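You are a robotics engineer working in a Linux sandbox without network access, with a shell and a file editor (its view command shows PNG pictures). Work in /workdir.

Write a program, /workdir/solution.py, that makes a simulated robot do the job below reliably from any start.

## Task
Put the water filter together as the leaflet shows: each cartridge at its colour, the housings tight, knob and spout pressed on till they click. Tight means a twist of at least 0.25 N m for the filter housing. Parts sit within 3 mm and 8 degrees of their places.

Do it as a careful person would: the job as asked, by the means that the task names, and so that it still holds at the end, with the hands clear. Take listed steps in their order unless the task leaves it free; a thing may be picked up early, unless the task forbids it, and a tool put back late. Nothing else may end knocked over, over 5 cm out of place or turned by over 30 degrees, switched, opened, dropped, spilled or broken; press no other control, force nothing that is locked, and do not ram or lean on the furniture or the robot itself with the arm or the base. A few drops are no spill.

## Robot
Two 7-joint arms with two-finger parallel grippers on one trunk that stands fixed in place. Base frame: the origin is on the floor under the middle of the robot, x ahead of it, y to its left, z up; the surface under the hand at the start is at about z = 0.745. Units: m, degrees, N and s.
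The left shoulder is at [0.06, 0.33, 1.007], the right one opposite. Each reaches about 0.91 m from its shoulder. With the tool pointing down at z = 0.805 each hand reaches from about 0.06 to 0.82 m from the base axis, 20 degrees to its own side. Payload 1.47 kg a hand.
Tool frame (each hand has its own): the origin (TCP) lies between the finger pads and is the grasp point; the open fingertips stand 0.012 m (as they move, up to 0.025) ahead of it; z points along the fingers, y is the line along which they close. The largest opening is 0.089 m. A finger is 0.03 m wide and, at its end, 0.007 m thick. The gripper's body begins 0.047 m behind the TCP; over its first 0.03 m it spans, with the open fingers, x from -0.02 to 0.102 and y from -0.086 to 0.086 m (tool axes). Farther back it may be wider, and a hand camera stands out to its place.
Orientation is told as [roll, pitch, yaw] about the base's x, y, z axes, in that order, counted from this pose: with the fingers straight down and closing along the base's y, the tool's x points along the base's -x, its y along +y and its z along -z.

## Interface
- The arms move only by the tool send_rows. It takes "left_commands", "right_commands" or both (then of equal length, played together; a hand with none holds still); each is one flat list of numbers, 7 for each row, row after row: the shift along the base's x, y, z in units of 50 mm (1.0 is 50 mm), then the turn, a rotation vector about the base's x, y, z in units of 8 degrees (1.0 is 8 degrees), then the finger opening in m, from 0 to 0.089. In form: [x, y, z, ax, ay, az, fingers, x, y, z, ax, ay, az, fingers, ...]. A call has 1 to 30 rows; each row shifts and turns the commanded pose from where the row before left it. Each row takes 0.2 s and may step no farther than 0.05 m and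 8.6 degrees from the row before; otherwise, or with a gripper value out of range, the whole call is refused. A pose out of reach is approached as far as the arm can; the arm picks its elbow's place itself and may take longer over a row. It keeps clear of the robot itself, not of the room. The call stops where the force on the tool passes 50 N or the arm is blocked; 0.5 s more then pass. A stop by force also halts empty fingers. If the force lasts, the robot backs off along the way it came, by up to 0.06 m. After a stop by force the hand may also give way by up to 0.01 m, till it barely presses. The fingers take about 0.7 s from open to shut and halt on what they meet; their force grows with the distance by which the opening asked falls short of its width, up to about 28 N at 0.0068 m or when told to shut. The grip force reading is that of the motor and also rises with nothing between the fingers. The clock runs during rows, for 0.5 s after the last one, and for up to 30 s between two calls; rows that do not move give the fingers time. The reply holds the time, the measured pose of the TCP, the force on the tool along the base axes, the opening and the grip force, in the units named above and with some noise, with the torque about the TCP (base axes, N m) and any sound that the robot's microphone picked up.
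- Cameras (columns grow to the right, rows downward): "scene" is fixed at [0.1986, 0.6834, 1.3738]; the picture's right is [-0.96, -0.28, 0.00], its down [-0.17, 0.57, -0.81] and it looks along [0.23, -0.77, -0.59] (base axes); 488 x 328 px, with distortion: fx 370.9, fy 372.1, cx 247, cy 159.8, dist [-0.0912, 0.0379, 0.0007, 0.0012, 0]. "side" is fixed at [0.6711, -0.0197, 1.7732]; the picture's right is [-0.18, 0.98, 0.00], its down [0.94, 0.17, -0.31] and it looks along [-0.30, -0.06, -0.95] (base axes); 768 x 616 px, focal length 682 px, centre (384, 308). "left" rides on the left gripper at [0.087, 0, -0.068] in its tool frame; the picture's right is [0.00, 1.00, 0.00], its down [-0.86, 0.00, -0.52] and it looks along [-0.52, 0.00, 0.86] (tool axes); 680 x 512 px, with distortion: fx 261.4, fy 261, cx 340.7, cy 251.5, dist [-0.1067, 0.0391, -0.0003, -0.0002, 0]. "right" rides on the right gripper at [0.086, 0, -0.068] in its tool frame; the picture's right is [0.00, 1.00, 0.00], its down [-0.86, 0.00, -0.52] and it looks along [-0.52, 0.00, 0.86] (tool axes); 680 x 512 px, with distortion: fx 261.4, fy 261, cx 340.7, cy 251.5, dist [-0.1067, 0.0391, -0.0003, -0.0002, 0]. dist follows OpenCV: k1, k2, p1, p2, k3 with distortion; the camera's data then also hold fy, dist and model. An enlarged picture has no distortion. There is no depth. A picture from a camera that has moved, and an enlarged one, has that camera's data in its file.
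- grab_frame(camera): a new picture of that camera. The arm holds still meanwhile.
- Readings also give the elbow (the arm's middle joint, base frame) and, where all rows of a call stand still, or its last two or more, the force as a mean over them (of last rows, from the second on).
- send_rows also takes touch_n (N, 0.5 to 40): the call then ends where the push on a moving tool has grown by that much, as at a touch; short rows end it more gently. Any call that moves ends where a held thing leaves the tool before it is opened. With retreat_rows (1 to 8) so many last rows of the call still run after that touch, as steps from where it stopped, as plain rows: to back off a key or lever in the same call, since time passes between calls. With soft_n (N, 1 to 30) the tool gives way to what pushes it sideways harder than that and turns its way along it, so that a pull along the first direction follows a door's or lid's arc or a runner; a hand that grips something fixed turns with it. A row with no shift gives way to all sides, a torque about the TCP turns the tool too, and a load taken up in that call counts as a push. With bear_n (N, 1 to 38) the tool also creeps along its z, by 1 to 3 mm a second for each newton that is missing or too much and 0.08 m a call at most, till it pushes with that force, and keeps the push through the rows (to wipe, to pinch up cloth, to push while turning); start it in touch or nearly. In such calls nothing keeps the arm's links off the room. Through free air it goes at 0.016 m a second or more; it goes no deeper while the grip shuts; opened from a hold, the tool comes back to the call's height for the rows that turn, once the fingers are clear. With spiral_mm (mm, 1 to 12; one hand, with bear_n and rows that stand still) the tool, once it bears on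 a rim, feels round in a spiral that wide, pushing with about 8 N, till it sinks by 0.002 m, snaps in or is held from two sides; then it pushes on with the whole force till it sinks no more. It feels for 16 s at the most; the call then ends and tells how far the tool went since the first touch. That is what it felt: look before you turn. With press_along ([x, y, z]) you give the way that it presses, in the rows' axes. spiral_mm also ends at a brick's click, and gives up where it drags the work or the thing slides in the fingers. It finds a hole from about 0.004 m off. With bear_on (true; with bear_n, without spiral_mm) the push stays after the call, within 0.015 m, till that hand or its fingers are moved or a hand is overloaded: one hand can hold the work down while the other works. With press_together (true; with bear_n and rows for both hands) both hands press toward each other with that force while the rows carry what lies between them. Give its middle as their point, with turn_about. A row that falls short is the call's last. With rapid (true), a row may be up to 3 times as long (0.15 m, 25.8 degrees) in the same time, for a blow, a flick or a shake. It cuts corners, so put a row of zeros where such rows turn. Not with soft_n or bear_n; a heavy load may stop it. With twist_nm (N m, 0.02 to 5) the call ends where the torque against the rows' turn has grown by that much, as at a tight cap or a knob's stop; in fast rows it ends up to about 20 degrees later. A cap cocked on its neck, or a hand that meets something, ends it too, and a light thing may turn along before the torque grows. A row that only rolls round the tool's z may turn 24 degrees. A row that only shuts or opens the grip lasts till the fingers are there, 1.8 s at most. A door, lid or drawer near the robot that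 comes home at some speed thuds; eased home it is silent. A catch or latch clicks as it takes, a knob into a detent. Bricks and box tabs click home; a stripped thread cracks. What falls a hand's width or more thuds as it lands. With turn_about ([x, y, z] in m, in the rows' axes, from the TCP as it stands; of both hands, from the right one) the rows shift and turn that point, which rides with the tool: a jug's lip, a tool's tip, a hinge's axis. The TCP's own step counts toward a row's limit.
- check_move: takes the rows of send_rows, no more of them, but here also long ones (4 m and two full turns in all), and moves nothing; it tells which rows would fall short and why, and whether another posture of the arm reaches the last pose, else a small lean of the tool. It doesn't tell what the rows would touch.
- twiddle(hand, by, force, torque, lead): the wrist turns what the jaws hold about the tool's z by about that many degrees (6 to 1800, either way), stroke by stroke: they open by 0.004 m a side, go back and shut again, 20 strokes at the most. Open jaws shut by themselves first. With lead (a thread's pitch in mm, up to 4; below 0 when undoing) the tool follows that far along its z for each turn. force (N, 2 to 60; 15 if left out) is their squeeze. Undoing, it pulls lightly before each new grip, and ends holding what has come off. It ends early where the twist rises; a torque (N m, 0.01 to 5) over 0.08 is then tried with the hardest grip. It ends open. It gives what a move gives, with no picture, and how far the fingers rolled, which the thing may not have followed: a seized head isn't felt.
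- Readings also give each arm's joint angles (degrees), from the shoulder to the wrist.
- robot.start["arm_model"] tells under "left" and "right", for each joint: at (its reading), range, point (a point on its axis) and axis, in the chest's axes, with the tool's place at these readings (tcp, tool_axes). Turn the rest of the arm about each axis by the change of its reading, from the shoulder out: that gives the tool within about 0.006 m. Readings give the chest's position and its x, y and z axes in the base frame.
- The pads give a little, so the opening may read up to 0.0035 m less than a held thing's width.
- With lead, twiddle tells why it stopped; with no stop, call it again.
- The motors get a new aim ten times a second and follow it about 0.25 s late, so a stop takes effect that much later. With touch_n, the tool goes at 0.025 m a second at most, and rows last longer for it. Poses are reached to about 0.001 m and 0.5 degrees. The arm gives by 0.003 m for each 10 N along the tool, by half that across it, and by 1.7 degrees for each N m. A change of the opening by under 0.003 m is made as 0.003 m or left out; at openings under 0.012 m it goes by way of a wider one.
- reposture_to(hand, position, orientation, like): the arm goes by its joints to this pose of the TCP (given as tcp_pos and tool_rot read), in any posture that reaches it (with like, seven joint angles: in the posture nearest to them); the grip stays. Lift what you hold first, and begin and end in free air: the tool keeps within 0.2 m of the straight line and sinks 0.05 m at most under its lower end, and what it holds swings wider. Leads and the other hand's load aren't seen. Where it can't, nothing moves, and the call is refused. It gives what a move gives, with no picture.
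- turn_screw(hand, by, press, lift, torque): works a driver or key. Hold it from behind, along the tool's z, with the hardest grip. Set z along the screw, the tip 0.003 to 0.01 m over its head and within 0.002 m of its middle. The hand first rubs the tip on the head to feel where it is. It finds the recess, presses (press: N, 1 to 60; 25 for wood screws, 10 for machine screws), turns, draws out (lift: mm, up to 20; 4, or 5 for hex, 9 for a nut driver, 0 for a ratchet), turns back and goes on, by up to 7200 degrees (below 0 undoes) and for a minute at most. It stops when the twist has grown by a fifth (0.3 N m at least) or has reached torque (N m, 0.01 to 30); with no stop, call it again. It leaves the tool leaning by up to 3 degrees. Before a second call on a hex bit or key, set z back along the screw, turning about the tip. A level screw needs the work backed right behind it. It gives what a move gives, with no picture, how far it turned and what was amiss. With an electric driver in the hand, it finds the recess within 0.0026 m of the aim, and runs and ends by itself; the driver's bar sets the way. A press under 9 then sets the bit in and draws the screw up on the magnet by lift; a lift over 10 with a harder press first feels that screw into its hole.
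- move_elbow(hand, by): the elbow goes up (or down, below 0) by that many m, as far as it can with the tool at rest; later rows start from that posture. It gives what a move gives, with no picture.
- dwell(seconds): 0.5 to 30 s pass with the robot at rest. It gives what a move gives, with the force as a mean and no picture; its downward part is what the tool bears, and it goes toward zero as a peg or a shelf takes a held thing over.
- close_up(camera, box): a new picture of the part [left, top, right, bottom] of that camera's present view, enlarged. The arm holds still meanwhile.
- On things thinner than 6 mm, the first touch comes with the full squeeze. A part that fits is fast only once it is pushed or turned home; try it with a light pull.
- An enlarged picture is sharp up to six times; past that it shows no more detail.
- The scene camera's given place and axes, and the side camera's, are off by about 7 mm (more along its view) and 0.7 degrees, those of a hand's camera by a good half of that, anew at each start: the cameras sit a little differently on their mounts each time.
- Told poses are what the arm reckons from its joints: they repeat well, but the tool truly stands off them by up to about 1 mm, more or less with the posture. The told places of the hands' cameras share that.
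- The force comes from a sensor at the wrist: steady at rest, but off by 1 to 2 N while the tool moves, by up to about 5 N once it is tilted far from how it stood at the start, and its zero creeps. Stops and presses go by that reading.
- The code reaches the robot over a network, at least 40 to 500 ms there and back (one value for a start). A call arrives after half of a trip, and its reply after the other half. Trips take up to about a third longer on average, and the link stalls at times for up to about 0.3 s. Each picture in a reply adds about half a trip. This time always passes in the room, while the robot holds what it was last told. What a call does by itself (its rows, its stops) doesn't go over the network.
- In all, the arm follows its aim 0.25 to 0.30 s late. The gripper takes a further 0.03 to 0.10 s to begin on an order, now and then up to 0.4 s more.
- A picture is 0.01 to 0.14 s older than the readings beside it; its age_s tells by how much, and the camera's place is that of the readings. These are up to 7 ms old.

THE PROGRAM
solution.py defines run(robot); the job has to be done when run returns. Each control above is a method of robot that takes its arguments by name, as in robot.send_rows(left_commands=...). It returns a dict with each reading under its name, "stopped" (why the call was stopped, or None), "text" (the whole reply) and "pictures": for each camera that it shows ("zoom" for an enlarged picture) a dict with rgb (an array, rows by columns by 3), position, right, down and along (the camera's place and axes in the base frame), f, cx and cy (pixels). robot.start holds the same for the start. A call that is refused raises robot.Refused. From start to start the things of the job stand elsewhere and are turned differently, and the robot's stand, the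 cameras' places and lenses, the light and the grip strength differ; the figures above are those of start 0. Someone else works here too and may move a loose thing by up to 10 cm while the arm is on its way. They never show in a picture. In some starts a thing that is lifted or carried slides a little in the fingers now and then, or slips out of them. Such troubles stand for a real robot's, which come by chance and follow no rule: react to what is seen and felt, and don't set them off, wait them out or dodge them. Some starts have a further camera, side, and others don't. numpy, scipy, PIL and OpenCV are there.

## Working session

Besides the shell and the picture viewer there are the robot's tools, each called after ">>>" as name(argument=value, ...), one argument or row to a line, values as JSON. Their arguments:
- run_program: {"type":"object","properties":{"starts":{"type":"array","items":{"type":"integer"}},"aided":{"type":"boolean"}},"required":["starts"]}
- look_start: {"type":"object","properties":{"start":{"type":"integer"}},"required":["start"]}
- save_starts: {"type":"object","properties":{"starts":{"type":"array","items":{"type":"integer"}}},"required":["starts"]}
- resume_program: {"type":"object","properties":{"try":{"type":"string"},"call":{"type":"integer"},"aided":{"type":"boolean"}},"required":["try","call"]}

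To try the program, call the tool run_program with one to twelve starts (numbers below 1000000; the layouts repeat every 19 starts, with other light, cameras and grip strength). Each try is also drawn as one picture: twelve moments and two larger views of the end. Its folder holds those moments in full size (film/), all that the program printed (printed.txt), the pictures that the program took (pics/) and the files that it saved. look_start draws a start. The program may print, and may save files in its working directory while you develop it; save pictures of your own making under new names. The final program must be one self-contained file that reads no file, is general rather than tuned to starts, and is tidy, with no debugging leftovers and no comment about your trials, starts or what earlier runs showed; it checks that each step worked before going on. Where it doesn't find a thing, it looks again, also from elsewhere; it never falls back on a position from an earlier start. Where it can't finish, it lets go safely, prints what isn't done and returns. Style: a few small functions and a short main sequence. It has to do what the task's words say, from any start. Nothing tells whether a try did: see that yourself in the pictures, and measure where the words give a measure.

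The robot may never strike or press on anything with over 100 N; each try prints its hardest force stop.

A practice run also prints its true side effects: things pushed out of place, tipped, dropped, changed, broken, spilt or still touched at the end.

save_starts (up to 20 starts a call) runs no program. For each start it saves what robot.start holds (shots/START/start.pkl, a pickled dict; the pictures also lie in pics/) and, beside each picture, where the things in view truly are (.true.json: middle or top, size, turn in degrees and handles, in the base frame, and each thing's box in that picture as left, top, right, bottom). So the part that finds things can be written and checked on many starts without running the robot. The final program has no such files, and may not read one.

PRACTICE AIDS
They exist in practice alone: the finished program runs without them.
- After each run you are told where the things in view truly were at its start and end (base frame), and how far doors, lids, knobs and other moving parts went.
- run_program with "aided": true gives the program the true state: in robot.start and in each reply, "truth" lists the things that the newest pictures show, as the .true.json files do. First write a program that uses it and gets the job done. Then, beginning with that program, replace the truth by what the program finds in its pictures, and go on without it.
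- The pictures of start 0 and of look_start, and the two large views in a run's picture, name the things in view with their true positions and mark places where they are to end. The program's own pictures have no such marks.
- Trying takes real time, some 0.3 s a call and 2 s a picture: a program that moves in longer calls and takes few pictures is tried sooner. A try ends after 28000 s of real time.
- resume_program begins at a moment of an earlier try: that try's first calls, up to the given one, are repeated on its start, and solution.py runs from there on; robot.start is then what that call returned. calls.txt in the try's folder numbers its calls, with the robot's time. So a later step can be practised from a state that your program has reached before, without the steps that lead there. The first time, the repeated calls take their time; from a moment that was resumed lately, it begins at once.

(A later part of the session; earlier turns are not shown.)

View /workdir/view/m1.png

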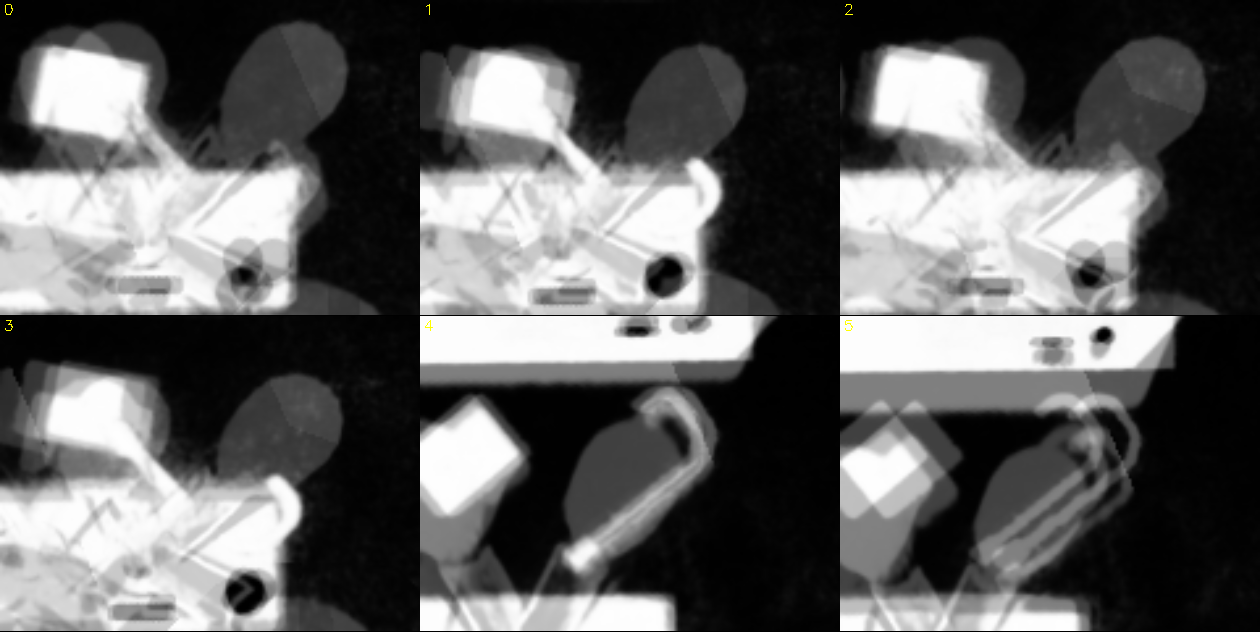

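```bash
cd /workdir && ls && wc -l src/*.py && cat src/a_base.py src/b_arm.py src/c_view.py
```

```text
dev
mk.sh
pics
runs
shots
solution.py
src
start0
view
   79 src/a_base.py
  156 src/b_arm.py
   82 src/c_view.py
  140 src/d_shape.py
  114 src/e_parts.py
  207 src/f_bench.py
  104 src/g_plan.py
  232 src/h_work.py
   80 src/i_main.py
 1194 total
"""Assembles the water filter: rings, cartridges, stoppers, housings, knob and spout."""
from contextlib import suppress
from functools import cache, cached_property
from itertools import permutations, product

import cv2
import numpy as np
from scipy.spatial import cKDTree
from scipy.spatial.transform import Rotation

TABLE = 0.745
UP = np.array([0.0, 0.0, 1.0])


class Trouble(Exception):
    """A step did not work out."""


class Blocked(Trouble):
    """No hand has room to get at a thing."""


# ---------------------------------------------------------------- poses

def unit(v):
    return v / np.maximum(np.linalg.norm(v, axis=-1, keepdims=True), 1e-12)


def turn(vector):
    """The rotation matrix of a rotation vector."""
    return cv2.Rodrigues(np.asarray(vector, float))[0]


def euler(yaw=0.0, pitch=0.0, roll=0.0):
    return Rotation.from_euler("xyz", [roll, pitch, yaw], degrees=True).as_matrix()


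def tool_axes(yaw=0.0, pitch=0.0, roll=0.0):
    return euler(yaw, pitch, roll) * [-1, 1, -1]


def heading(v):
    return np.degrees(np.arctan2(v[1], v[0]))


def angle(a, b):
    return np.degrees(np.arccos(np.clip(a @ b, -1, 1)))


class Pose:
    """A place p and axes R; `pose @ other` chains poses and `pose(points)` maps points."""

    def __init__(self, p=(0, 0, 0), R=np.eye(3)):
        self.p, self.R = np.array(p, float), np.array(R, float)

    def __matmul__(self, other):
        return Pose(self(other.p), self.R @ other.R)

    def __call__(self, points):
        return np.asarray(points) @ self.R.T + self.p

    def __add__(self, shift):
        return Pose(self.p + shift, self.R)

    def inverse(self):
        return Pose(-self.p @ self.R, self.R.T)

    def nudged(self, step):
        """Shifted by step[:3] and turned by step[3:], in its own axes."""
        return self @ Pose(step[:3], turn(step[3:]))

    def back(self, distance):
        return self + -distance * self.axis

    @property
    def axis(self):
        return self.R[:, 2]


# ---------------------------------------------------------------- arms

REACH = 0.636      # from shoulder to wrist, a little short of a straight arm
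CAMERA = Pose((0.0865, 0, -0.0683), np.transpose([[0, 1, 0], [-0.856, 0, -0.517], [-0.517, 0, 0.856]]))


def fingertip(opening):
    """How far the fingertips stand ahead of the TCP."""
    return np.sqrt(0.055 ** 2 - (opening / 2 - 0.009) ** 2) - 0.030


class Arm:
    """One arm with its gripper and hand camera."""

    def __init__(self, robot, name):
        self.robot, self.name, self.side = robot, name, 1 if name == "left" else -1
        self.model = {key: np.array(value) for key, value in robot.start["arm_model"][name].items()}
        self.chest = np.array(robot.start["chest position"])
        self.shoulder = self.chest + self.model["point"][0]
        self.state, self.opening, self.clicks, self.visits = robot.start, 0.089, 0, []
        self.mount, self.doubt = CAMERA, 0.008      # the camera's pose on the tool and how far it may be off
        self.held, self.hold = None, None           # the thing in the fingers and its pose on the tool
        self.style, self.origin = None, None        # the grip used on it and the pose it was taken from
        self.swivel = np.radians(0 if name == "left" else 35)      # keeps the right elbow off the wall

    def read(self, key):
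        return np.array(self.state[f"{self.name}_{key}"])

    @property
    def pose(self):
        return Pose(self.read("tcp_pos"), tool_axes(*self.read("tool_rot")[::-1]))

    def call(self, control, **arguments):
        try:
            self.state = getattr(self.robot, control)(**arguments)
        except self.robot.Refused as refusal:
            raise Trouble(str(refusal)) from None
        self.clicks += any(word in str(self.state.get("heard")) for word in ("snap", "click"))
        return self.state["stopped"]

    def chain(self, joints):
        """The joints' points and axes and the tool's pose at these joint angles (radians)."""
        link, points, axes = Pose(self.chest), [], []
        for bend, point, axis in zip(joints - np.radians(self.model["at"]), self.model["point"], self.model["axis"]):
            points.append(link(point))
            axes.append(link.R @ axis)
            R = turn(axis * bend)
            link = link @ Pose(point - R @ point, R)
        return np.array(points), np.array(axes), link @ Pose(self.model["tcp"], self.model["tool_axes"].T)

    def stretch(self, pose):
        """The distance from shoulder to wrist that a tool pose needs."""
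        x, y, z = pose.inverse()(self.shoulder)
        return np.hypot(np.hypot(x, y) - 0.076, z + 0.247)

    def bearings(self, pose):
        """The heading from shoulder to wrist at a tool pose, and how far the camera is turned from it."""
        bearing = heading(pose.back(0.2).p - self.shoulder)
        return bearing, (heading(-pose.R[:, 0]) - bearing) % 360 - 180

    def solve(self, pose, joints):
        """Joint angles for a tool pose with the elbow at its swivel, starting from `joints`; or None."""
        for _ in range(60):
            points, axes, tool = self.chain(joints)
            line = unit(points[4] - points[0])
            left = unit(np.cross(UP, line))
            across = left * np.cos(self.swivel) - np.cross(line, left) * np.sin(self.swivel)
            error = np.r_[pose.p - tool.p, 0.3 * Rotation.from_matrix(pose.R @ tool.R.T).as_rotvec(),
                          0.3 * across @ (points[0] - points[3])]
            if np.abs(error).max() < 2e-4:
                joints = (joints + np.pi) % (2 * np.pi) - np.pi
                low, high = np.radians(self.model["range"].T + [[6], [-6]])
                return joints if np.all((low < joints) & (joints < high)) else None
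            elbow = np.cross(axes, points[3] - points) * (np.arange(7) < 3)[:, None]
            wrist = np.cross(axes, points[4] - points) * (np.arange(7) < 4)[:, None]
            share = (points[3] - points[0]) @ line / np.linalg.norm(points[4] - points[0])
            J = np.c_[np.cross(axes, tool.p - points), 0.3 * axes, 0.3 * (elbow - share * wrist) @ across].T
            step = J.T @ np.linalg.solve(J @ J.T + 2e-5 * np.eye(7), error)
            joints = joints + step * min(1, 0.5 / np.abs(step).max())
        return None

    def posture(self, pose):
        """The elbow-up joint angles for a tool pose, or None if it is out of reach."""
        if self.stretch(pose) > REACH + 0.004:
            return None
        bearing, roll = self.bearings(pose)
        guess = (-bearing, 0, 0, 105, 0, 65, roll) if self.side > 0 else (bearing - 120, -30, 120, 105, 30, 65, -roll)
        return self.solve(pose, np.radians(guess))

    def swing(self, pose, stages=1):
        """Goes through free air to a pose, by the joints; more stages keep the tool nearer the straight line."""
        start, first, last = self.pose, np.radians(self.read("joint angles")), self.posture(pose)
        if last is None:
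            raise Trouble(f"the {self.name} arm does not reach {pose.p.round(2)}")
        for share in np.arange(1, stages + 1) / stages:
            like, axis = first + share * (last - first), unit(start.axis + share * (pose.axis - start.axis))
            R = self.chain(like)[2].R if share < 1 else pose.R
            angles = Rotation.from_matrix(turn(np.cross(R[:, 2], axis)) @ R * [-1, 1, -1]).as_euler("xyz", degrees=True)
            try:
                self.call("reposture_to", hand=self.name, position=(start.p + share * (pose.p - start.p)).tolist(),
                          orientation=angles.tolist(), like=np.degrees(like).tolist())
            except Trouble:
                if stages > 1:
                    raise
                return self.swing(pose, 4)
            if self.state["stopped"]:
                raise Trouble(self.state["stopped"])

    def send(self, rows, **options):
        """Sends rows of shift (m) and turn (rad); returns why they were stopped, or None."""
        flat = [np.r_[np.array(row[:3]) / 0.05, np.degrees(row[3:]) / 8, self.opening] for row in rows]
        return self.call("send_rows", **{f"{self.name}_commands": np.ravel(flat).tolist()}, **options)

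    def move(self, *poses, step=0.03, **options):
        """Goes from pose to pose in straight lines; returns why it was stopped, or None."""
        rows = []
        for start, end in zip((self.pose, *poses), poses):
            way = np.r_[end.p - start.p, Rotation.from_matrix(end.R @ start.R.T).as_rotvec()]
            count = int(max(np.linalg.norm(way[:3]) / step, np.linalg.norm(way[3:]) / 0.12)) + 1
            rows += [way / count] * count
        for first in range(0, len(rows), 29):
            if self.send(rows[first:first + 29] + [np.zeros(6)], **options):
                break
        return self.state["stopped"]

    def go(self, *poses, **options):
        """A move that should meet nothing."""
        if self.move(*poses, **options):
            raise Trouble(self.state["stopped"])

    def expect(self, pose):
        if np.linalg.norm(pose.p - self.pose.p) > 0.004:
            raise Trouble(f"the {self.name} arm does not get to {pose.p.round(2)}")

    def settle(self, pose):
        """Goes to a pose nearby and corrects what is left of the error."""
        for _ in range(4):
            self.go(pose)
            self.expect(pose)
            if np.linalg.norm(pose.p - self.pose.p) < 3e-4 and np.abs(pose.R - self.pose.R).max() < 0.003:
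                return

    def grip(self, opening):
        self.opening = float(np.clip(opening, 0, 0.089))
        self.send([np.zeros(6)])
        return float(self.read("opening"))

    def look(self, zoom=2):
        """A picture from the hand camera, with its middle enlarged."""
        if zoom == 1:
            return View(self, self.robot.grab_frame(camera=self.name)["pictures"][self.name])
        half = np.array(self.robot.start["pictures"][self.name]["rgb"].shape[1::-1]) / 2
        box = np.r_[half - half / zoom, half + half / zoom].astype(int).tolist()
        return View(self, self.robot.close_up(camera=self.name, box=box)["pictures"]["zoom"])


# ---------------------------------------------------------------- pictures

def grid(*spans, step):
    """Points that fill a box, given as one (low, high) span for each axis."""
    ticks = [np.linspace(low, high, int(np.ceil((high - low) / step - 1e-6)) + 1) for low, high in spans]
    return np.stack(np.meshgrid(*ticks, indexing="ij"), -1).reshape(-1, len(spans))


# log(red / green), log(blue / green) and log(green), each less the table's
COLOURS = dict(table=(0, 0, 0), white=(0.16, 0.08, 0.2), grey=(0.15, 0.09, -0.45), black=(0.11, 0.1, -1.25),
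               red=(0.8, 0.06, -0.6), orange=(0.48, -0.26, -0.35), tan=(0.29, -0.18, 0), brown=(0.34, 0.02, -0.8),
               blue=(-0.33, 0.58, -0.55), green=(-0.4, -0.21, -0.25), glass=(-0.05, 0.18, -0.4))


class View:
    """A picture from a hand camera, with the state that the hand was in."""

    def __init__(self, arm, picture):
        self.arm, self.tool, self.opening = arm, arm.pose, float(arm.read("opening"))
        self.focal = np.array([picture["f"], picture.get("fy", picture["f"])])
        self.centre, self.radial = np.array([picture["cx"], picture["cy"]]), picture.get("dist", (0, 0))[:2]
        rgb = picture["rgb"].astype(np.float32)
        self.size = np.array(rgb.shape[1::-1])
        self.image = cv2.GaussianBlur(np.log(rgb + 4 + 0.15 * np.median(rgb)), (0, 0), 0.9)

    @property
    def camera(self):
        return self.tool @ self.arm.mount

    def project(self, points):
        local = self.camera.inverse()(points)
        flat = np.clip(local[..., :2] / np.maximum(local[..., 2:], 1e-3), -3, 3)
        square = (flat ** 2).sum(-1, keepdims=True)
        return flat * (1 + self.radial[0] * square + self.radial[1] * square ** 2) * self.focal + self.centre

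    def sees(self, points):
        """Which points lie in the picture and not behind the gripper."""
        pixels, eye, margin = self.project(points), self.arm.mount.p, self.arm.doubt
        seen = np.all((pixels > 4) & (pixels < self.size - 5), -1)
        way = self.tool.inverse()(points) - eye
        for x in (0.015, -0.015):
            share = (x - eye[0]) / np.minimum(way[..., 0], -1e-6)
            out = np.abs(eye[1] + share * way[..., 1]) - self.opening / 2
            back = fingertip(self.opening) - eye[2] - share * way[..., 2]
            finger = (back > -margin) & (out > -margin) & (out < 0.009 + 0.55 * back + margin)
            seen &= (share > 1) | ~(finger | (back > fingertip(self.opening) + 0.040))
        return seen

    @staticmethod
    def sample(image, pixels):
        return cv2.remap(image, pixels.astype(np.float32), None, cv2.INTER_LINEAR, borderMode=cv2.BORDER_REPLICATE)

    @cached_property
    def shares(self):
        """For each named colour, a picture of how well the pixels match it."""
        tint = self.image @ np.float32([[1, 0, 0], [-1, -1, 1], [0, 1, 0]])
        cloth = grid((0.3, 0.85), (-0.45, 0.5), (TABLE, TABLE), step=0.007)
        cloth = self.sample(tint, self.project(cloth[self.sees(cloth)])[None])[0]
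        pallor = cloth[:, 0] + cloth[:, 1]
        tint = tint - np.median(cloth[pallor < np.percentile(pallor, 5) + 0.1], 0)
        odds = np.array([-(((tint - np.float32(colour)) / np.float32([0.08, 0.08, 0.45])) ** 2).sum(-1)
                         for colour in COLOURS.values()])
        odds = np.exp(odds - odds.max(0))
        return dict(zip(COLOURS, odds / odds.sum(0)))

    def edges(self, points, tangents, reach):
        """Looks for edges within `reach` across an outline; gives their pixels, their normals and which were found."""
        pixels = self.project(points)
        normals = unit(self.project(points + 1e-4 * tangents) - pixels)[:, ::-1] * [1, -1]
        scale = self.focal[0] / np.median(self.camera.inverse()(points)[:, 2])
        width = max(2, round(reach * scale))
        steps = np.arange(-width - 2, width + 3)
        lines = pixels[:, None] + steps[:, None] * normals[:, None]
        profile = sum(self.sample(self.image, lines + side * normals[:, None, ::-1] * [1, -1]) for side in (-2, 0, 2))
        slope = np.linalg.norm(profile[:, 2:] - profile[:, :-2], axis=-1) / 3
        before, peak, after = slope[:, :-2], slope[:, 1:-1], slope[:, 2:]
        worth = np.sqrt(peak) * (peak > before) * (peak >= after) * (peak > 0.06) / (1 + (steps[2:-2] / width) ** 2)
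        best = np.arange(len(points)), worth.argmax(1)
        offset = steps[2:-2][best[1]] + (after - before)[best] / (2 * np.abs(2 * peak - before - after)[best] + 1e-6)
        return pixels + offset[:, None] * normals, normals / scale, worth[best] > 0
```

```bash
cd /workdir && cat src/d_shape.py src/e_parts.py
```

```text
# ---------------------------------------------------------------- shapes

def circle(radius, z, x=0.0, y=0.0, start=0.0, end=2 * np.pi):
    angles = np.linspace(start, end, int(24 + 1500 * radius))
    return np.c_[x + radius * np.cos(angles), y + radius * np.sin(angles), z + 0 * angles]


def stroke(*corners, step=0.003):
    """Points along a line through these corners."""
    pieces = [np.linspace(a, b, int(np.linalg.norm(np.subtract(a, b)) / step) + 1, endpoint=False)
              for a, b in zip(corners, corners[1:])]
    return np.vstack(pieces + [corners[-1]])


def rectangle(x, y, z):
    return [stroke((x[i], y[0], z), (x[i], y[1], z)) for i in (0, 1)] + \
           [stroke((x[0], y[i], z), (x[1], y[i], z)) for i in (0, 1)]


def rod(radius, low, high, x=0.0, y=0.0):
    """An upright cylinder, as its two ends and its radius."""
    return x, y, low, x, y, high, radius


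def hidden(points, eye, rods):
    """Which points lie behind one of the rods."""
    axes, lengths = unit(rods[:, 3:6] - rods[:, :3]), np.linalg.norm(rods[:, 3:6] - rods[:, :3], axis=1)
    start, way = points[:, None] - rods[:, :3], (eye - points)[:, None]
    height, climb = (start * axes).sum(-1), (way * axes).sum(-1) + 1e-9
    first, last = np.clip(np.sort([(3e-4 - height) / climb, (lengths - 3e-4 - height) / climb], 0), 0, 1)
    start, way = start - height[..., None] * axes, way - climb[..., None] * axes
    nearest = np.clip(-(start * way).sum(-1) / (way * way).sum(-1), first, last)
    return np.any((first < last) & (np.linalg.norm(start + nearest[..., None] * way, axis=-1) < rods[:, 6] - 3e-4), 1)


class Shape:
    """A kind of thing: its rods, sharp edges and rounded top rims, the ways it rests and its tilts after a fall."""

    def __init__(self, name, rods, lines, rests, tilts=(), brims=()):
        self.name, self.rods, self.lines, self.rests, self.brims = name, np.array(rods), lines, rests, brims
        self.length = self.rods[:, 5].max()
        self.tumbles = [Pose(R=euler(yaw, tilt)) @ Pose((0, 0, -self.length / 2))
                        for tilt in tilts for yaw in range(0, 360, 30 if tilt % 180 else 360)]

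    @cached_property
    def cloud(self):
        """Points that fill the rods."""
        ends, radius = self.rods[:, :6].reshape(-1, 3), self.rods[:, 6].max()
        points = grid(*np.c_[ends.min(0) - radius, ends.max(0) + radius], step=0.003)
        return points[hidden(points, points + 1e-6, self.rods + [0, 0, -0.001, 0, 0, 0.001, 0.001])]

    def outline(self, eye):
        """Points and tangents of the edges and of the rods' contours, as seen from `eye`."""
        lines, facing = list(self.lines), np.arctan2(eye[1], eye[0])
        for radius, z in self.brims:      # seen from above, only the far side of a rounded rim makes an edge
            near = np.arccos(min(1, radius / np.hypot(*eye[:2]))) * (eye[2] > z)
            lines.append(circle(radius, z, start=facing + near, end=facing - near + 2 * np.pi))
        for a, b, radius in zip(self.rods[:, :3], self.rods[:, 3:6], self.rods[:, 6]):
            across = np.cross(unit(b - a), eye - a)
            sine = min(1, radius / np.linalg.norm(across))
            toward, across = np.cross(unit(across), unit(b - a)) * sine, unit(across) * np.sqrt(1 - sine ** 2)
            if sine < 0.8 and np.linalg.norm(b - a) > 0.005:
                lines += [stroke(a, b) + radius * (toward + side * across) for side in (1, -1)]
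        return np.vstack([(line[1:] + line[:-1]) / 2 for line in lines]), \
            unit(np.vstack([np.diff(line, axis=0) for line in lines]))


class Thing:
    """A shape at a pose."""

    def __init__(self, shape, pose):
        self.shape, self.pose, self.support = shape, pose, 0.9      # the support that a good view should give

    @property
    def rods(self):
        rods = self.shape.rods
        return np.c_[self.pose(rods[:, :3]), self.pose(rods[:, 3:6]), rods[:, 6]]

    @property
    def middle(self):
        return self.pose((0, 0, self.shape.length / 2))

    def match(self, view, reach, others=()):
        """Pairs the visible outline with edges in a picture; a list that is empty if too little is in sight."""
        points, tangents = self.shape.outline(self.pose.inverse()(view.camera.p))
        rods = np.vstack([thing.rods for thing in (self, *others)])
        seen = view.sees(self.pose(points)) & ~hidden(self.pose(points), view.camera.p, rods)
        if seen.sum() < 12:
            return []
        return [(view, points[seen], *view.edges(self.pose(points[seen]), tangents[seen] @ self.pose.R.T, reach))]

    def adjust(self, matches, frame, spread, tolerance):
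        """Brings the outline onto the matched edges; gives the share of it that then lies on them.

        `spread` tells how far the thing may shift along and turn about the axes of `frame`;
        six more numbers tell the same for the camera on its mount.
        """
        if not matches:
            return 0.0
        arm, start, spread = matches[0][0].arm, frame.inverse() @ self.pose, np.r_[spread, np.zeros(6)][:12]
        mount, free = arm.mount, np.eye(12)[spread > 0] * spread

        def misses(steps):
            self.pose, arm.mount = frame.nudged((steps @ free)[:6]) @ start, mount.nudged((steps @ free)[6:])
            return np.concatenate([np.where(found, ((view.project(self.pose(points)) - pixels) * normals).sum(1), 1)
                                   for view, points, pixels, normals, found in matches]) / tolerance

        steps = np.zeros(len(free))
        for _ in range(5):
            miss = misses(steps)
            slopes = np.transpose([(misses(steps + 1e-3 * step) - miss) / 1e-3 for step in np.eye(len(free))])
            weighted = 0.2 * slopes.T / (1 + miss ** 2)
            steps -= np.linalg.solve(weighted @ slopes + np.eye(len(free)), weighted @ miss + steps)
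        return np.mean(np.abs(misses(steps)) < 2)

    def fit(self, views, frame, spread, reach=0.003, others=()):
        """Matches and adjusts from coarse to fine."""
        fine = max(0.0007, 2 * np.linalg.norm(views[0].camera.p - self.pose.p) / views[0].focal[0])
        for reach in np.geomspace(max(reach, fine), fine, 4):
            support = self.adjust(sum((self.match(view, reach, others) for view in views), []), frame, spread, reach / 4)
        return support

    def search(self, views, frame, spread, others=(), starts=()):
        """Fits from several starting poses and then, while the fit is poor, from jogs of the best one."""
        arm, mount = views[0].arm, views[0].arm.mount

        def attempt(pose):
            self.pose = pose
            support = self.fit(views, frame, spread, 0.004, others)
            arm.mount = mount
            return support, self.pose

        best, pose = max(map(attempt, (self.pose, *starts)), key=lambda result: result[0])
        for jog in np.random.default_rng(0).normal(size=(40, 6)) * spread[:6]:
            if best < 0.7 and (result := attempt(frame.nudged(jog) @ frame.inverse() @ pose))[0] > best + 0.06:
                best, pose = result
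        self.pose = pose
        return best


# ---------------------------------------------------------------- the parts
# A mark is (colours, inside, outside): these colours show at the level points `inside`, and less at `outside`.
# A rest is (the shape's pose, the yaws to try, its marks about that pose's foot).

def disc(z, outer, inner=0.0):
    points = grid((-outer, outer), (-outer, outer), (z, z), step=0.001)
    return points[np.abs(np.hypot(points[:, 0], points[:, 1]) - (outer + inner) / 2) <= (outer - inner) / 2]


def blob(colours, z, radius, hole=0.0):
    return colours, disc(z, radius, hole), disc(z, radius + 0.006, radius)


def patch(colours, z, x, y, rim=0.006):
    points = grid((x[0] - rim, x[1] + rim), (y[0] - rim, y[1] + rim), (z, z), step=rim / 4)
    inside = np.all((points[:, :2] >= (x[0], y[0])) & (points[:, :2] <= (x[1], y[1])), 1)
    return colours, points[inside], points[~inside]


def trail(colours, line, radius):
    points = grid(*np.c_[line.min(0) - 3 * radius, line.max(0) + 3 * radius][:2], (0, 0), step=0.002)
    gap = cKDTree(line).query(points)[0]
    return colours, points[gap < radius], points[(radius < gap) & (gap < 2.5 * radius)]


def upright(z, *marks, yaws=(0,)):
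    return Pose((0, 0, z)), yaws, marks


def lying(length, radius, *marks):
    return [(Pose((-length / 2, 0, TABLE + radius), euler(pitch=90)), range(yaw, yaw + 180, 6), marks) for yaw in (0, 180)]


def cartridge(name, side, top):
    return Shape(name, [rod(0.017, 0, 0.095)], [circle(radius, z) for radius in (0.017, 0.0079) for z in (0, 0.095)],
                 [upright(TABLE, blob(top, 0.095, 0.017), blob(side, 0.05, 0.017), blob(side, 0.01, 0.017)),
                  lying(0.095, 0.017, patch(top, 0.003, (-0.047, 0.047), (-0.017, 0.017)))[0]])


PALE = "white grey"
BOSSES, KNOB_PIN, SPOUT_PIN = ((0, 0.085), (0, 0), (0, -0.085)), (-0.026, -0.163), (0.024, -0.163)
POSTS = [(0.0195, 0, 0.0117, *boss) for boss in BOSSES] + [(0.006, 0.0117, 0.0282, *boss) for boss in BOSSES] + \
        [(0.004, 0, 0.0102, *KNOB_PIN), (0.005, 0, 0.014, *SPOUT_PIN)]
MANIFOLD = Shape(
    "manifold", [rod(*post) for post in POSTS],
    [circle(radius, top, x, y) for radius, _, top, x, y in POSTS] +
    [line for _, y in BOSSES for line in rectangle((-0.044, -0.030), (y - 0.025, y + 0.025), 0)],
    [upright(TABLE + 0.030, patch(PALE, 0, (-0.05, 0.05), (-0.195, 0.125)),
             ("blue glass", *(np.vstack([points + (*boss, 0) for boss in BOSSES]) for points in blob("", 0.024, 0.007)[1:])),
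             yaws=range(-90, 90, 2))])
LEVELS = TABLE, TABLE + 0.011, TABLE + 0.030      # the table, the rings' rest and the manifold's top
RING = Shape("ring", [rod(0.0275, 0, 0.004)], [circle(0.0275, 0), circle(0.0275, 0.004), circle(0.0215, 0.004)],
             [upright(z, blob("red", 0.002, 0.0275, 0.0215), ("red", disc(0.002, 0.0275, 0.0215), disc(0.002, 0.018)))
              for z in LEVELS], tilts=(0, 12, 24))
CARTRIDGES = {"white": cartridge("sediment cartridge", PALE, PALE),
              "black": cartridge("carbon cartridge", "black", "black grey"),
              "orange": cartridge("ceramic cartridge", "orange", "orange tan")}
STOPPER = Shape("stopper", [rod(0.006, 0, 0.007), rod(0.0192, 0.007, 0.0097), rod(0.007, 0.0097, 0.0233)],
                [circle(0.006, 0.0005), circle(0.006, 0.007), circle(0.0192, 0.007), circle(0.0192, 0.0097),
                 circle(0.017, 0.0123), circle(0.007, 0.0123), circle(0.007, 0.0233)],
                [upright(z, blob("blue", 0.01, 0.019)) for z in LEVELS[::2]], tilts=(0, 29, 135, 180))
HOUSING = Shape("housing", [rod(0.0272, 0, 0.0126), rod(0.0244, 0.0126, 0.1382)],
                [circle(0.0272, 0), circle(0.0272, 0.0126), circle(0.0245, 0.1226)],
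                [upright(TABLE, blob(PALE, 0.138, 0.0245), blob("glass", 0.07, 0.024), blob("glass " + PALE, 0.008, 0.027)),
                 *lying(0.14, 0.026, patch("glass", 0, (-0.056, 0.05), (-0.023, 0.023)),
                        patch(PALE, 0.012, (0.052, 0.07), (-0.022, 0.022)),
                        patch(PALE, 0.012, (-0.07, -0.058), (-0.024, 0.024)))], brims=[(0.0246, 0.1382)])
KNOB = Shape("knob", [rod(0.013, 0, 0.018)], [circle(0.0045, 0), circle(0.013, 0), circle(0.013, 0.018), circle(0.011, 0.02)],
             [upright(z, blob("green", 0.012, 0.013)) for z in LEVELS[::2]], tilts=(0, 45, 90, 135, 180))
PIPE = [(0, 0, 0.025)] + [(0.03 - 0.03 * np.cos(a), 0, 0.124 + 0.03 * np.sin(a)) for a in np.linspace(0, np.pi, 9)] + \
       [(0.06, 0, 0.117)]
FLAT = [Pose((0, 0, 0), euler(roll=roll)) @ Pose((-0.02, 0, -0.077)) for roll in (90, -90)]
SPOUT = Shape("spout", [rod(0.0106, 0, 0.025)] + [(*a, *b, 0.006) for a, b in zip(PIPE, PIPE[1:])],
              [circle(0.0106, 0), circle(0.0106, 0.025), circle(0.006, 0.117, 0.06)],
              [(Pose((0, 0, TABLE + 0.010), euler(pitch=2)), range(yaw, yaw + 30, 3),
                [patch(PALE, -0.005, (-0.029, 0.056), (-0.033, 0.033))]) for yaw in range(0, 360, 30)] +
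              [(pose + (z + 0.007) * UP, range(0, 360, 4), [trail(PALE + " black", pose(stroke((0, 0, 0), *PIPE)), 0.006)])
               for pose in FLAT for z in LEVELS])
BOARD = [(0, -0.21, 0), (0.19, -0.21, 0.265), (0.19, 0.21, 0.265), (0, 0.21, 0)]
LEAFLET = Shape("leaflet", [rod(0.001, 0, 0.001)], [stroke(BOARD[i - 1], BOARD[i], step=0.01) for i in (0, 1, 3)],
                [upright(TABLE, (PALE, grid((0, 0.14), (-0.21, 0.21), (0, 0), step=0.004), np.vstack(
                    [grid(x, y, (0, 0), step=0.004) for x, y in (((-0.012, 0), (-0.21, 0.21)), ((0, 0.02), (0.21, 0.25)),
                                                                 ((0, 0.02), (-0.25, -0.21)))])), yaws=range(-30, 30, 2))])


def plane(views, colours, xs, ys, z):
    """A map of how much these colours show at a level plane, as a mean over the views."""
    points = np.dstack(np.meshgrid(xs, ys, z, indexing="ij"))
    seen = [view.sees(points) for view in views]
    shares = [view.sample(sum(view.shares[name] for name in colours.split()), view.project(points)) for view in views]
    return np.float32(np.sum(np.multiply(seen, shares), 0) / np.maximum(np.sum(seen, 0), 1))


def scan(views, shape, low, high, step, count=1, apart=0.025):
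    """The best matches of a shape's marks between two corners, as (score, thing), best first."""
    found = []
    for rest, yaws, marks in shape.rests:
        rim = int(max(np.hypot(*points[:, :2].T).max() for _, _, points in marks) / step) + 2
        xs, ys = (np.arange(low[i] - rim * step, high[i] + rim * step, step) for i in (0, 1))
        scores, bins = 1, (np.arange(-rim, rim + 2) - 0.5) * step
        for colours, *sides in marks:
            picture = plane(views, colours, xs, ys, rest.p[2] + sides[0][0, 2])
            kernels = [np.subtract(*(np.histogram2d(*(side @ euler(yaw).T)[:, :2].T, bins)[0] / len(side) for side in sides))
                       for yaw in yaws]
            scores *= np.clip([cv2.filter2D(picture, -1, kernel)[rim:-rim, rim:-rim] for kernel in kernels], 0.01, 1)
        best = scores.max(0) ** (1 / len(marks))
        for _ in range(count):
            i, j = np.unravel_index(best.argmax(), best.shape)
            pose = Pose((xs[i + rim], ys[j + rim], 0), euler(yaws[scores[:, i, j].argmax()])) @ rest
            found.append((best[i, j], Thing(shape, pose)))
            cv2.circle(best, (j, i), int(apart / step), -1, -1)
    return sorted(found, key=lambda pair: -pair[0])
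```

```bash
cd /workdir && cat src/f_bench.py src/g_plan.py
```

```text
# ---------------------------------------------------------------- the bench

KIT = {RING: 3, STOPPER: 3, HOUSING: 3, KNOB: 1, SPOUT: 1, **{shape: 1 for shape in list(CARTRIDGES.values())[::-1]}}
ON_TABLE = (0.003, 0.003, 0, 0, 0, 0.05)                  # how a thing on the table may differ from a first guess
FREE = (0.004, 0.004, 0.004, 0.1, 0.1, 0.1, 0.001)        # the same for one that may have fallen


def likely(views, candidates):
    """Fits the candidates of a scan to the edges in the views; gives them as (support, thing), best first."""
    ranked = [(score, thing.fit(views, Pose(thing.middle), ON_TABLE, 0.005), thing)
              for score, thing in candidates if score > 0.15]
    return [(support, thing) for _, support, thing in sorted(ranked, key=lambda r: -r[0] * r[1] ** 2)]


def leaflet_clouds(views, low):
    """Points on each leaflet that leans at the back of the table."""
    board = grid((0, 1), (-0.21, 0.21), step=0.015) @ [np.subtract(BOARD[1], BOARD[0]), (0, 1, 0)]
    for score, leaflet in scan(views, LEAFLET, low, (0.93, 0.75), 0.004, 2, apart=0.35):
        if score > 0.55:
            leaflet.fit(views, leaflet.pose, (0.005, 0.01, 0, 0, 0, 0.03), reach=0.015)
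            yield leaflet.pose(board)


def gaps(thing, other):
    """How far the points that fill a thing are from another."""
    return cKDTree(other.pose(other.shape.cloud)).query(thing.pose(thing.shape.cloud))[0]


def overlaps(thing, others):
    """Whether one of the others takes up the same room."""
    return any(np.mean(gaps(thing, other) < 0.003) > 0.08 for other in others)


def repeats(thing, others):
    """Whether one of the others is the same thing."""
    return any(other.shape is thing.shape and np.linalg.norm(other.middle - thing.middle) < 0.02 for other in others)


@cache
def gripper_cloud(opening):
    """Points that fill the gripper, its camera and the wrist, in the tool frame."""
    tip, half = fingertip(opening), opening / 2
    finger = np.vstack([grid((-0.015, 0.015), (half, half + 0.007), (tip - 0.009, tip), step=0.006),
                        grid((-0.015, 0.015), (half, half + 0.013), (tip - 0.039, tip - 0.009), step=0.008),
                        stroke((0, half + 0.020, tip - 0.040), (0, half + 0.046, -0.062), step=0.006),
                        grid((-0.007, 0.007), (half + 0.030, half + 0.046), (-0.080, -0.060), step=0.008)])
    body = grid((-0.037, 0.037), (-0.051, 0.051), (-0.156, -0.046), step=0.015)
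    body[:, 0] *= np.interp(body[:, 2], (-0.156, -0.046), (1, 0.68))
    return np.vstack([finger, finger * [1, -1, 1], body,
                      grid((-0.056, -0.03), (-0.018, 0.018), (-0.12, -0.08), step=0.014),
                      grid((0.073, 0.108), (-0.013, 0.013), (-0.097, -0.064), step=0.013),
                      stroke((0.09, 0, -0.097), (0.04, 0, -0.15), step=0.01),
                      *(circle(0.05, z)[::4] for z in np.arange(-0.29, -0.15, 0.02))])


class Bench:
    """The table with all that is on it, and the two arms that work there."""

    def __init__(self, robot):
        self.arms = Arm(robot, "left"), Arm(robot, "right")
        self.manifold, self.loose, self.fitted = None, [], []
        self.corner, self.wall, self.clutter = None, -0.35, np.zeros((0, 3))

    def survey(self, attempt):
        """Pictures of the whole table, from three places with each hand; other places at each attempt."""
        views, shift = [], 0.01 * attempt * euler(150 * attempt)[0]
        for arm in self.arms:
            self.rise(arm)
            arm.grip(0.012)
        for x, y, apart, z, yaw, pitch in ((0.60, 0, 0.20, 1.09, 180, 15), (0.54, 0.24, 0.28, 1.09, 180, 15),
                                           (0.40, 0, 0.17, 1.11, 20, 0)):
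            for arm in sorted(self.arms, key=lambda arm: arm.side * (arm.pose.p[1] - y)):
                arm.swing(Pose((x, y + arm.side * apart, z), tool_axes(arm.side * yaw, pitch)) + shift)
                arm.go(arm.pose)
            views += [arm.look(1) for arm in self.arms]
        return views

    def find_edges(self, views):
        """Finds the table's front edge and the wall beside its right edge."""
        xs, ys = np.arange(0.2, 1.0, 0.004), np.arange(-0.7, 0.7, 0.004)
        cloth = plane(views, "table", xs, ys, TABLE) > 0.4
        self.corner = np.array([xs[np.argmax(cloth.mean(1) > 0.2)], ys[np.argmax(cloth.mean(0) > 0.2)]])
        self.wall = self.corner[1] - 0.03

    def missing(self, shape):
        return KIT[shape] - sum(thing.shape is shape for thing in self.others())

    def take_stock(self, views, wanted=None):
        """Finds the parts that are not fitted yet and what else is there; looks closely at the wanted kind and the spout."""
        self.find_edges(views)
        doubtful, visited, self.loose = [thing for thing in self.loose if thing.shape in (wanted, SPOUT)], [], []
        for shape in filter(self.missing, KIT):
            for support, thing in likely(views, scan(views, shape, self.corner, (0.88, 0.55), 0.003, KIT[shape] + 3)):
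                if shape in (wanted, SPOUT):
                    doubtful.append(thing)
                elif self.missing(shape) and support > 0.35 and not overlaps(thing, self.loose + self.fitted):
                    self.loose.append(thing)
        for thing in doubtful:
            if self.missing(thing.shape) and len(visited) < 8 and not repeats(thing, self.others() + visited):
                visited.append(Thing(thing.shape, thing.pose))
                if self.examine(thing) and not repeats(thing, self.others()):
                    self.loose.append(thing)
        self.map_clutter(views)

    def map_clutter(self, views):
        """Notes whatever else is in the way: what all views show to stand on the table, and the leaflets."""
        xs, ys = np.arange(self.corner[0] + 0.012, 1.0, 0.004), np.arange(self.corner[1] + 0.012, 0.7, 0.004)
        known = cKDTree(np.vstack([thing.pose(thing.shape.cloud) for thing in self.others()]))
        clouds, filled = [], np.ones((len(xs), len(ys)), bool)
        for z in TABLE + np.arange(0.008, 0.2, 0.008):
            colours = "black red orange tan brown blue" + " white grey" * int(z < TABLE + 0.01)
            filled = (plane(views, colours, xs, ys, z) > 0.8) & (cv2.dilate(np.uint8(filled), None) > 0)
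            points = np.dstack(np.meshgrid(xs, ys, z, indexing="ij"))
            filled[filled] = known.query(points[filled], distance_upper_bound=0.012)[0] > 1
            clouds.append(points[filled])
        self.clutter = np.vstack([*clouds, self.manifold.pose(grid((-0.05, 0.05), (-0.195, 0.125), (-0.028, 0), step=0.005)),
                                  *leaflet_clouds(views, (self.manifold.pose.p[0] + 0.07, ys[0]))])

    def others(self, *apart):
        return [thing for thing in (self.manifold, *self.loose, *self.fitted) if thing not in apart]

    def obstacles(self, *apart):
        """Points that fill everything on the table but these things."""
        return np.vstack([self.clutter] + [thing.pose(thing.shape.cloud) for thing in self.others(*apart)])

    def way_up(self, arm, pose, load=None):
        """The poses that lead from this one to where the arm can swing freely with its load."""
        load, way = load or arm.held, [pose]
        while way[-1].p[2] < max(1.05, 0.97 + (load.shape.length if load else 0)):
            pose = way[-1] + 0.025 * UP
            while arm.stretch(pose) > REACH:
                pose += 0.004 * unit((arm.shoulder - pose.p) * [1, 1, 0])
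            way.append(pose)
        return way + [way[-1] + (0, max(0, self.wall + 0.17 - way[-1].p[1]), 0)]

    def rise(self, arm):
        way = self.way_up(arm, arm.pose)
        if np.linalg.norm(way[-1].p - way[0].p) > 0.01:
            arm.go(*way[1:])

    def travel(self, arm, pose):
        """Goes to a pose by way of the free air above the table."""
        self.rise(arm)
        way = self.way_up(arm, pose)
        arm.swing(way[-1])
        arm.go(*way[-2::-1])
        arm.expect(pose)

    def partner(self, arm):
        return self.arms[arm is self.arms[0]]

    def parking(self, arm):
        return Pose((0.28, 0.42 if arm.side > 0 else self.wall + 0.18, 1.12), tool_axes(arm.side * 70))

    def make_room(self, worker):
        """Parks the other arm out of the way."""
        arm = self.partner(worker)
        if np.linalg.norm(arm.pose.p - self.parking(arm).p) > 0.02:
            self.travel(arm, self.parking(arm))

    def look_round(self, point, zoom):
        """Two enlarged views of a point from well above it, from either side."""
        arm, views = self.arms[int(point[1] < 0)], []
        self.make_room(arm)
        for yaw in (55, -55):
            R = tool_axes(heading(point - arm.shoulder) + yaw)
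            pose = self.way_up(arm, Pose(point + 0.13 * R[:, 0], R))[-1]
            camera = pose @ arm.mount
            self.travel(arm, Pose(pose.p, turn(np.cross(camera.axis, unit(point - camera.p))) @ R))
            arm.go(arm.pose)
            views.append(arm.look(zoom))
        return views

    def examine(self, thing):
        """Finds from close views how a part truly lies, upright or not; tells whether it is there."""
        shape, middle = thing.shape, thing.middle
        views = self.look_round(middle, 4 if shape.length < 0.05 else 2.5)
        found = [seen for _, seen in scan(views, shape, middle - 0.03, middle + 0.03, 0.002)]
        starts = [seen.pose for seen in found] + [tumble + found[0].middle for tumble in shape.tumbles]
        thing.support = thing.search(views, Pose(found[0].middle), FREE, self.others(thing), starts)
        gap = min(thing.pose(np.vstack(shape.lines))[:, 2].min() - LEVELS, key=abs)
        if -0.008 < gap < 0.003:
            thing.pose += -gap * UP
        return thing.support > 0.52

    def calibrate(self, arm):
        """Finds how the camera truly sits on the hand, from views of the manifold all round."""
        self.make_room(arm)
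        views, matches = [], []
        for yaw, aside, height in ((45, 0, 0.19), (135, 0.11, 0.25), (225, 0, 0.19), (315, 0.11, 0.21)):
            middle = self.manifold.pose((0, arm.side * aside - 0.01, 0))
            R = tool_axes(heading(middle - arm.shoulder) + arm.side * yaw)
            arm.swing(self.way_up(arm, Pose(middle + 0.03 * R[:, 0] + height * UP, R))[-1])
            arm.go(arm.pose + (middle[2] + height - arm.pose.p[2]) * UP)
            views.append(arm.look())
            _, seen = scan(views[-1:], MANIFOLD, self.manifold.pose.p - 0.02, self.manifold.pose.p + 0.02, 0.002)[0]
            seen.fit(views[-1:], seen.pose, (0.005, 0.005, 0.005, 0.005, 0.005, 0.03), 0.005, self.loose)
            matches += seen.match(views[-1], 0.001, self.loose)
            self.rise(arm)
        spread = (0.005, 0.005, 0, 0, 0, 0.03, 0.005, 0.005, 0.005, 0.008, 0.008, 0.008)
        for tolerance in (0.01, 0.003, 0.001):
            self.manifold.adjust(matches, self.manifold.pose, spread, tolerance)
        if self.manifold.fit(views, self.manifold.pose, spread, 0.001, self.loose) < 0.4:
            raise Trouble(f"the {arm.name} camera does not show the manifold clearly")
        arm.doubt = 0.003


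# ---------------------------------------------------------------- choosing grasps

class Grip:
    """A way to hold a shape: a point on it, at or `depth` behind the fingertips, and their gap when shut and when open."""

    def __init__(self, point, width, opening, lean=0, spin=0, aside=0.0, depth=0.0):
        way = np.sign(np.cos(np.radians(lean)))
        slant = 0 if depth else way * np.sin(np.radians(lean))
        tips = Pose((-0.02 * slant, aside, fingertip(width) - depth), tool_axes(spin, lean).T)
        self.width, self.opening, self.from_top = width, opening, abs(lean) < 45
        self.hold = tips @ Pose(-0.007 * way * abs(slant) * UP - point)      # the shape's pose on the tool


LEANS, SIDEWAYS = (0, -12, 12, -24, 24), (90, -90, 75, -75, 105, -105)
GRIPS = {RING: [Grip((0, 0, 0.0003), 0.011, 0.020, aside=0.0216)],
         STOPPER: [Grip((0, 0, 0.0145), 0.014, 0.034, lean) for lean in LEANS] +
                  [Grip((0, 0, 0.006), 0.012, 0.030, lean) for lean in (180, 168, -168)] +
                  [Grip((0, 0, 0.008), 0.038, 0.054, lean, depth=0.005) for lean in (155, -155, 130, -130, 105, -105)],
         HOUSING: [Grip((0, 0, 0.117), 0.049, 0.068, lean) for lean in LEANS] +
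                  [Grip((0, 0, 0.062), 0.048, 0.064, lean, depth=0.008) for lean in SIDEWAYS],
         KNOB: [Grip((0, 0, z), 0.026, 0.044, lean) for z in (0.005, 0.011) for lean in LEANS] +
               [Grip((0, 0, 0.007), 0.026, 0.044, 180 + lean) for lean in LEANS] +
               [Grip((0, 0, -0.008), 0.026, 0.044, lean, depth=0.006) for lean in (90, -90)],
         SPOUT: [Grip((0.03, 0, 0.103), 0.072, 0.089, lean, spin) for lean in LEANS for spin in (90, 270)] +
                [Grip((0, 0, z), width, 0.040, lean, spin, depth=0.005) for z, width in ((0.055, 0.012), (0.0125, 0.021))
                 for lean in (90, -90) for spin in (90, 270)],
         **{shape: [Grip((0, 0, 0.065), 0.034, 0.054, lean) for lean in LEANS] +
                   [Grip((0, 0, z), 0.034, 0.050, lean, depth=0.007) for z in (0.037, 0.012) for lean in SIDEWAYS]
            for shape in CARTRIDGES.values()}}
PUSHES = {KNOB: [Grip((0, 0, 0.02), 0, 0)],
          SPOUT: [Grip((0.03, 0, 0.16), 0, 0, 0, spin) for spin in range(0, 360, 45)]}


def standoff(thing, hold):
    """How far the tool has to draw back to be clear of a thing and have it in view."""
    return 0.06 - hold(thing.shape.cloud)[:, 2].min()


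def stance(bench, arm, thing, hold, opening, obstacles, lift=0.03):
    """The cost of having a thing in this hold where it is, and the best twist about the thing's axis for that."""
    options, back, parked = [], standoff(thing, hold), bench.parking(bench.partner(arm))
    for spin in (0,) if thing.shape is SPOUT else range(0, 360, 10):
        pose = thing.pose @ Pose(R=euler(spin)) @ hold.inverse()
        tilt, stretch = angle(pose.axis, -UP), max(map(arm.stretch, (pose, pose.back(back), pose + lift * UP)))
        if tilt < (62 if pose.p[2] < 1 else 100) and stretch < REACH and np.hypot(*(pose.p - parked.p)[:2]) > 0.21:
            options.append((tilt / 15 + max(0, stretch - 0.58) / 0.03 + abs(arm.bearings(pose)[1]) / 120, spin, pose))
    best, hand = (np.inf, None), gripper_cloud(opening)
    for cost, spin, pose in sorted(options, key=lambda option: option[0]):
        if cost < best[0]:
            way, floor = bench.way_up(arm, pose, thing), pose(hand)[:, 2].min()
            points = np.vstack([place(hand) for place in (*way[:7:2], pose.back(back / 2), pose.back(back))] +
                               [(place @ hold)(thing.shape.cloud[::9]) for place in way[1:]
                                if np.linalg.norm((place.p - pose.p)[:2]) > 0.003])
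            near = obstacles[(obstacles[:, 2] > floor - 0.001) & (np.linalg.norm(obstacles - pose.p, axis=1) < 0.35)]
            gap = min(0.025, points[:, 1].min() - bench.wall, cKDTree(near).query(points, distance_upper_bound=0.03)[0].min())
            cost += (0.025 - gap) / 0.004
            if cost < best[0] and gap > 0.001 and floor > TABLE:
                low, high = arm.posture(pose), arm.posture(way[-1])
                if low is not None and high is not None and np.abs(low - high).max() < 1.5:
                    best = cost, Pose(R=euler(spin))
    return best


def choose(bench, things, grips, arms, seat=None, more=()):
    """The best thing, arm, grip and tool pose in the thing's frame; if it can be, one that also serves at the seat.

    An arm that has been to a thing before without success is less welcome.
    """
    options = []
    for thing in things:
        obstacles = np.vstack([bench.obstacles(thing), *more])
        for arm, grip in product(arms, grips):
            cost, twist = stance(bench, arm, thing, grip.hold, grip.opening, obstacles)
            cost += 0.2 * grips.index(grip) + 3 * sum(np.linalg.norm(thing.middle - visit) < 0.02 for visit in arm.visits)
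            if twist and cost < min([option[0] for option in options] + [np.inf]):
                cost += min(20, seat.stance(bench, arm, grip, grip.hold, thing)[0]) if seat else 0
                options.append((cost, thing, arm, grip, twist @ grip.hold.inverse()))
    if not options:
        raise Blocked("no hand can get at it")
    return min(options, key=lambda option: option[0])[1:]


class Seat:
    """Where a shape is let go: at `offset` from `base`, after going down over it by `depth`; it then sinks by `drop`."""

    def __init__(self, shape, base, offset, depth, drop=0.0, yaw=0):
        self.shape, self.base, self.offset = shape, base, Pose(offset, euler(yaw))
        self.hover, self.drop = depth + 0.02, drop
        self.part = Thing(shape, self.pose)

    @property
    def pose(self):
        return self.base.pose @ self.offset

    def holds(self, thing):
        """Whether this thing rests in the seat."""
        return thing.shape is self.shape and np.abs(thing.pose.axis - self.pose.axis).max() < 0.12 and \
            np.linalg.norm(thing.pose.p - self.pose.p + self.drop * UP) < 0.0045

    def stance(self, bench, arm, grip, hold, *apart):
        obstacles = bench.obstacles(self.base, *apart)
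        return stance(bench, arm, Thing(self.shape, self.pose), hold, grip.opening, obstacles, self.hover)
```

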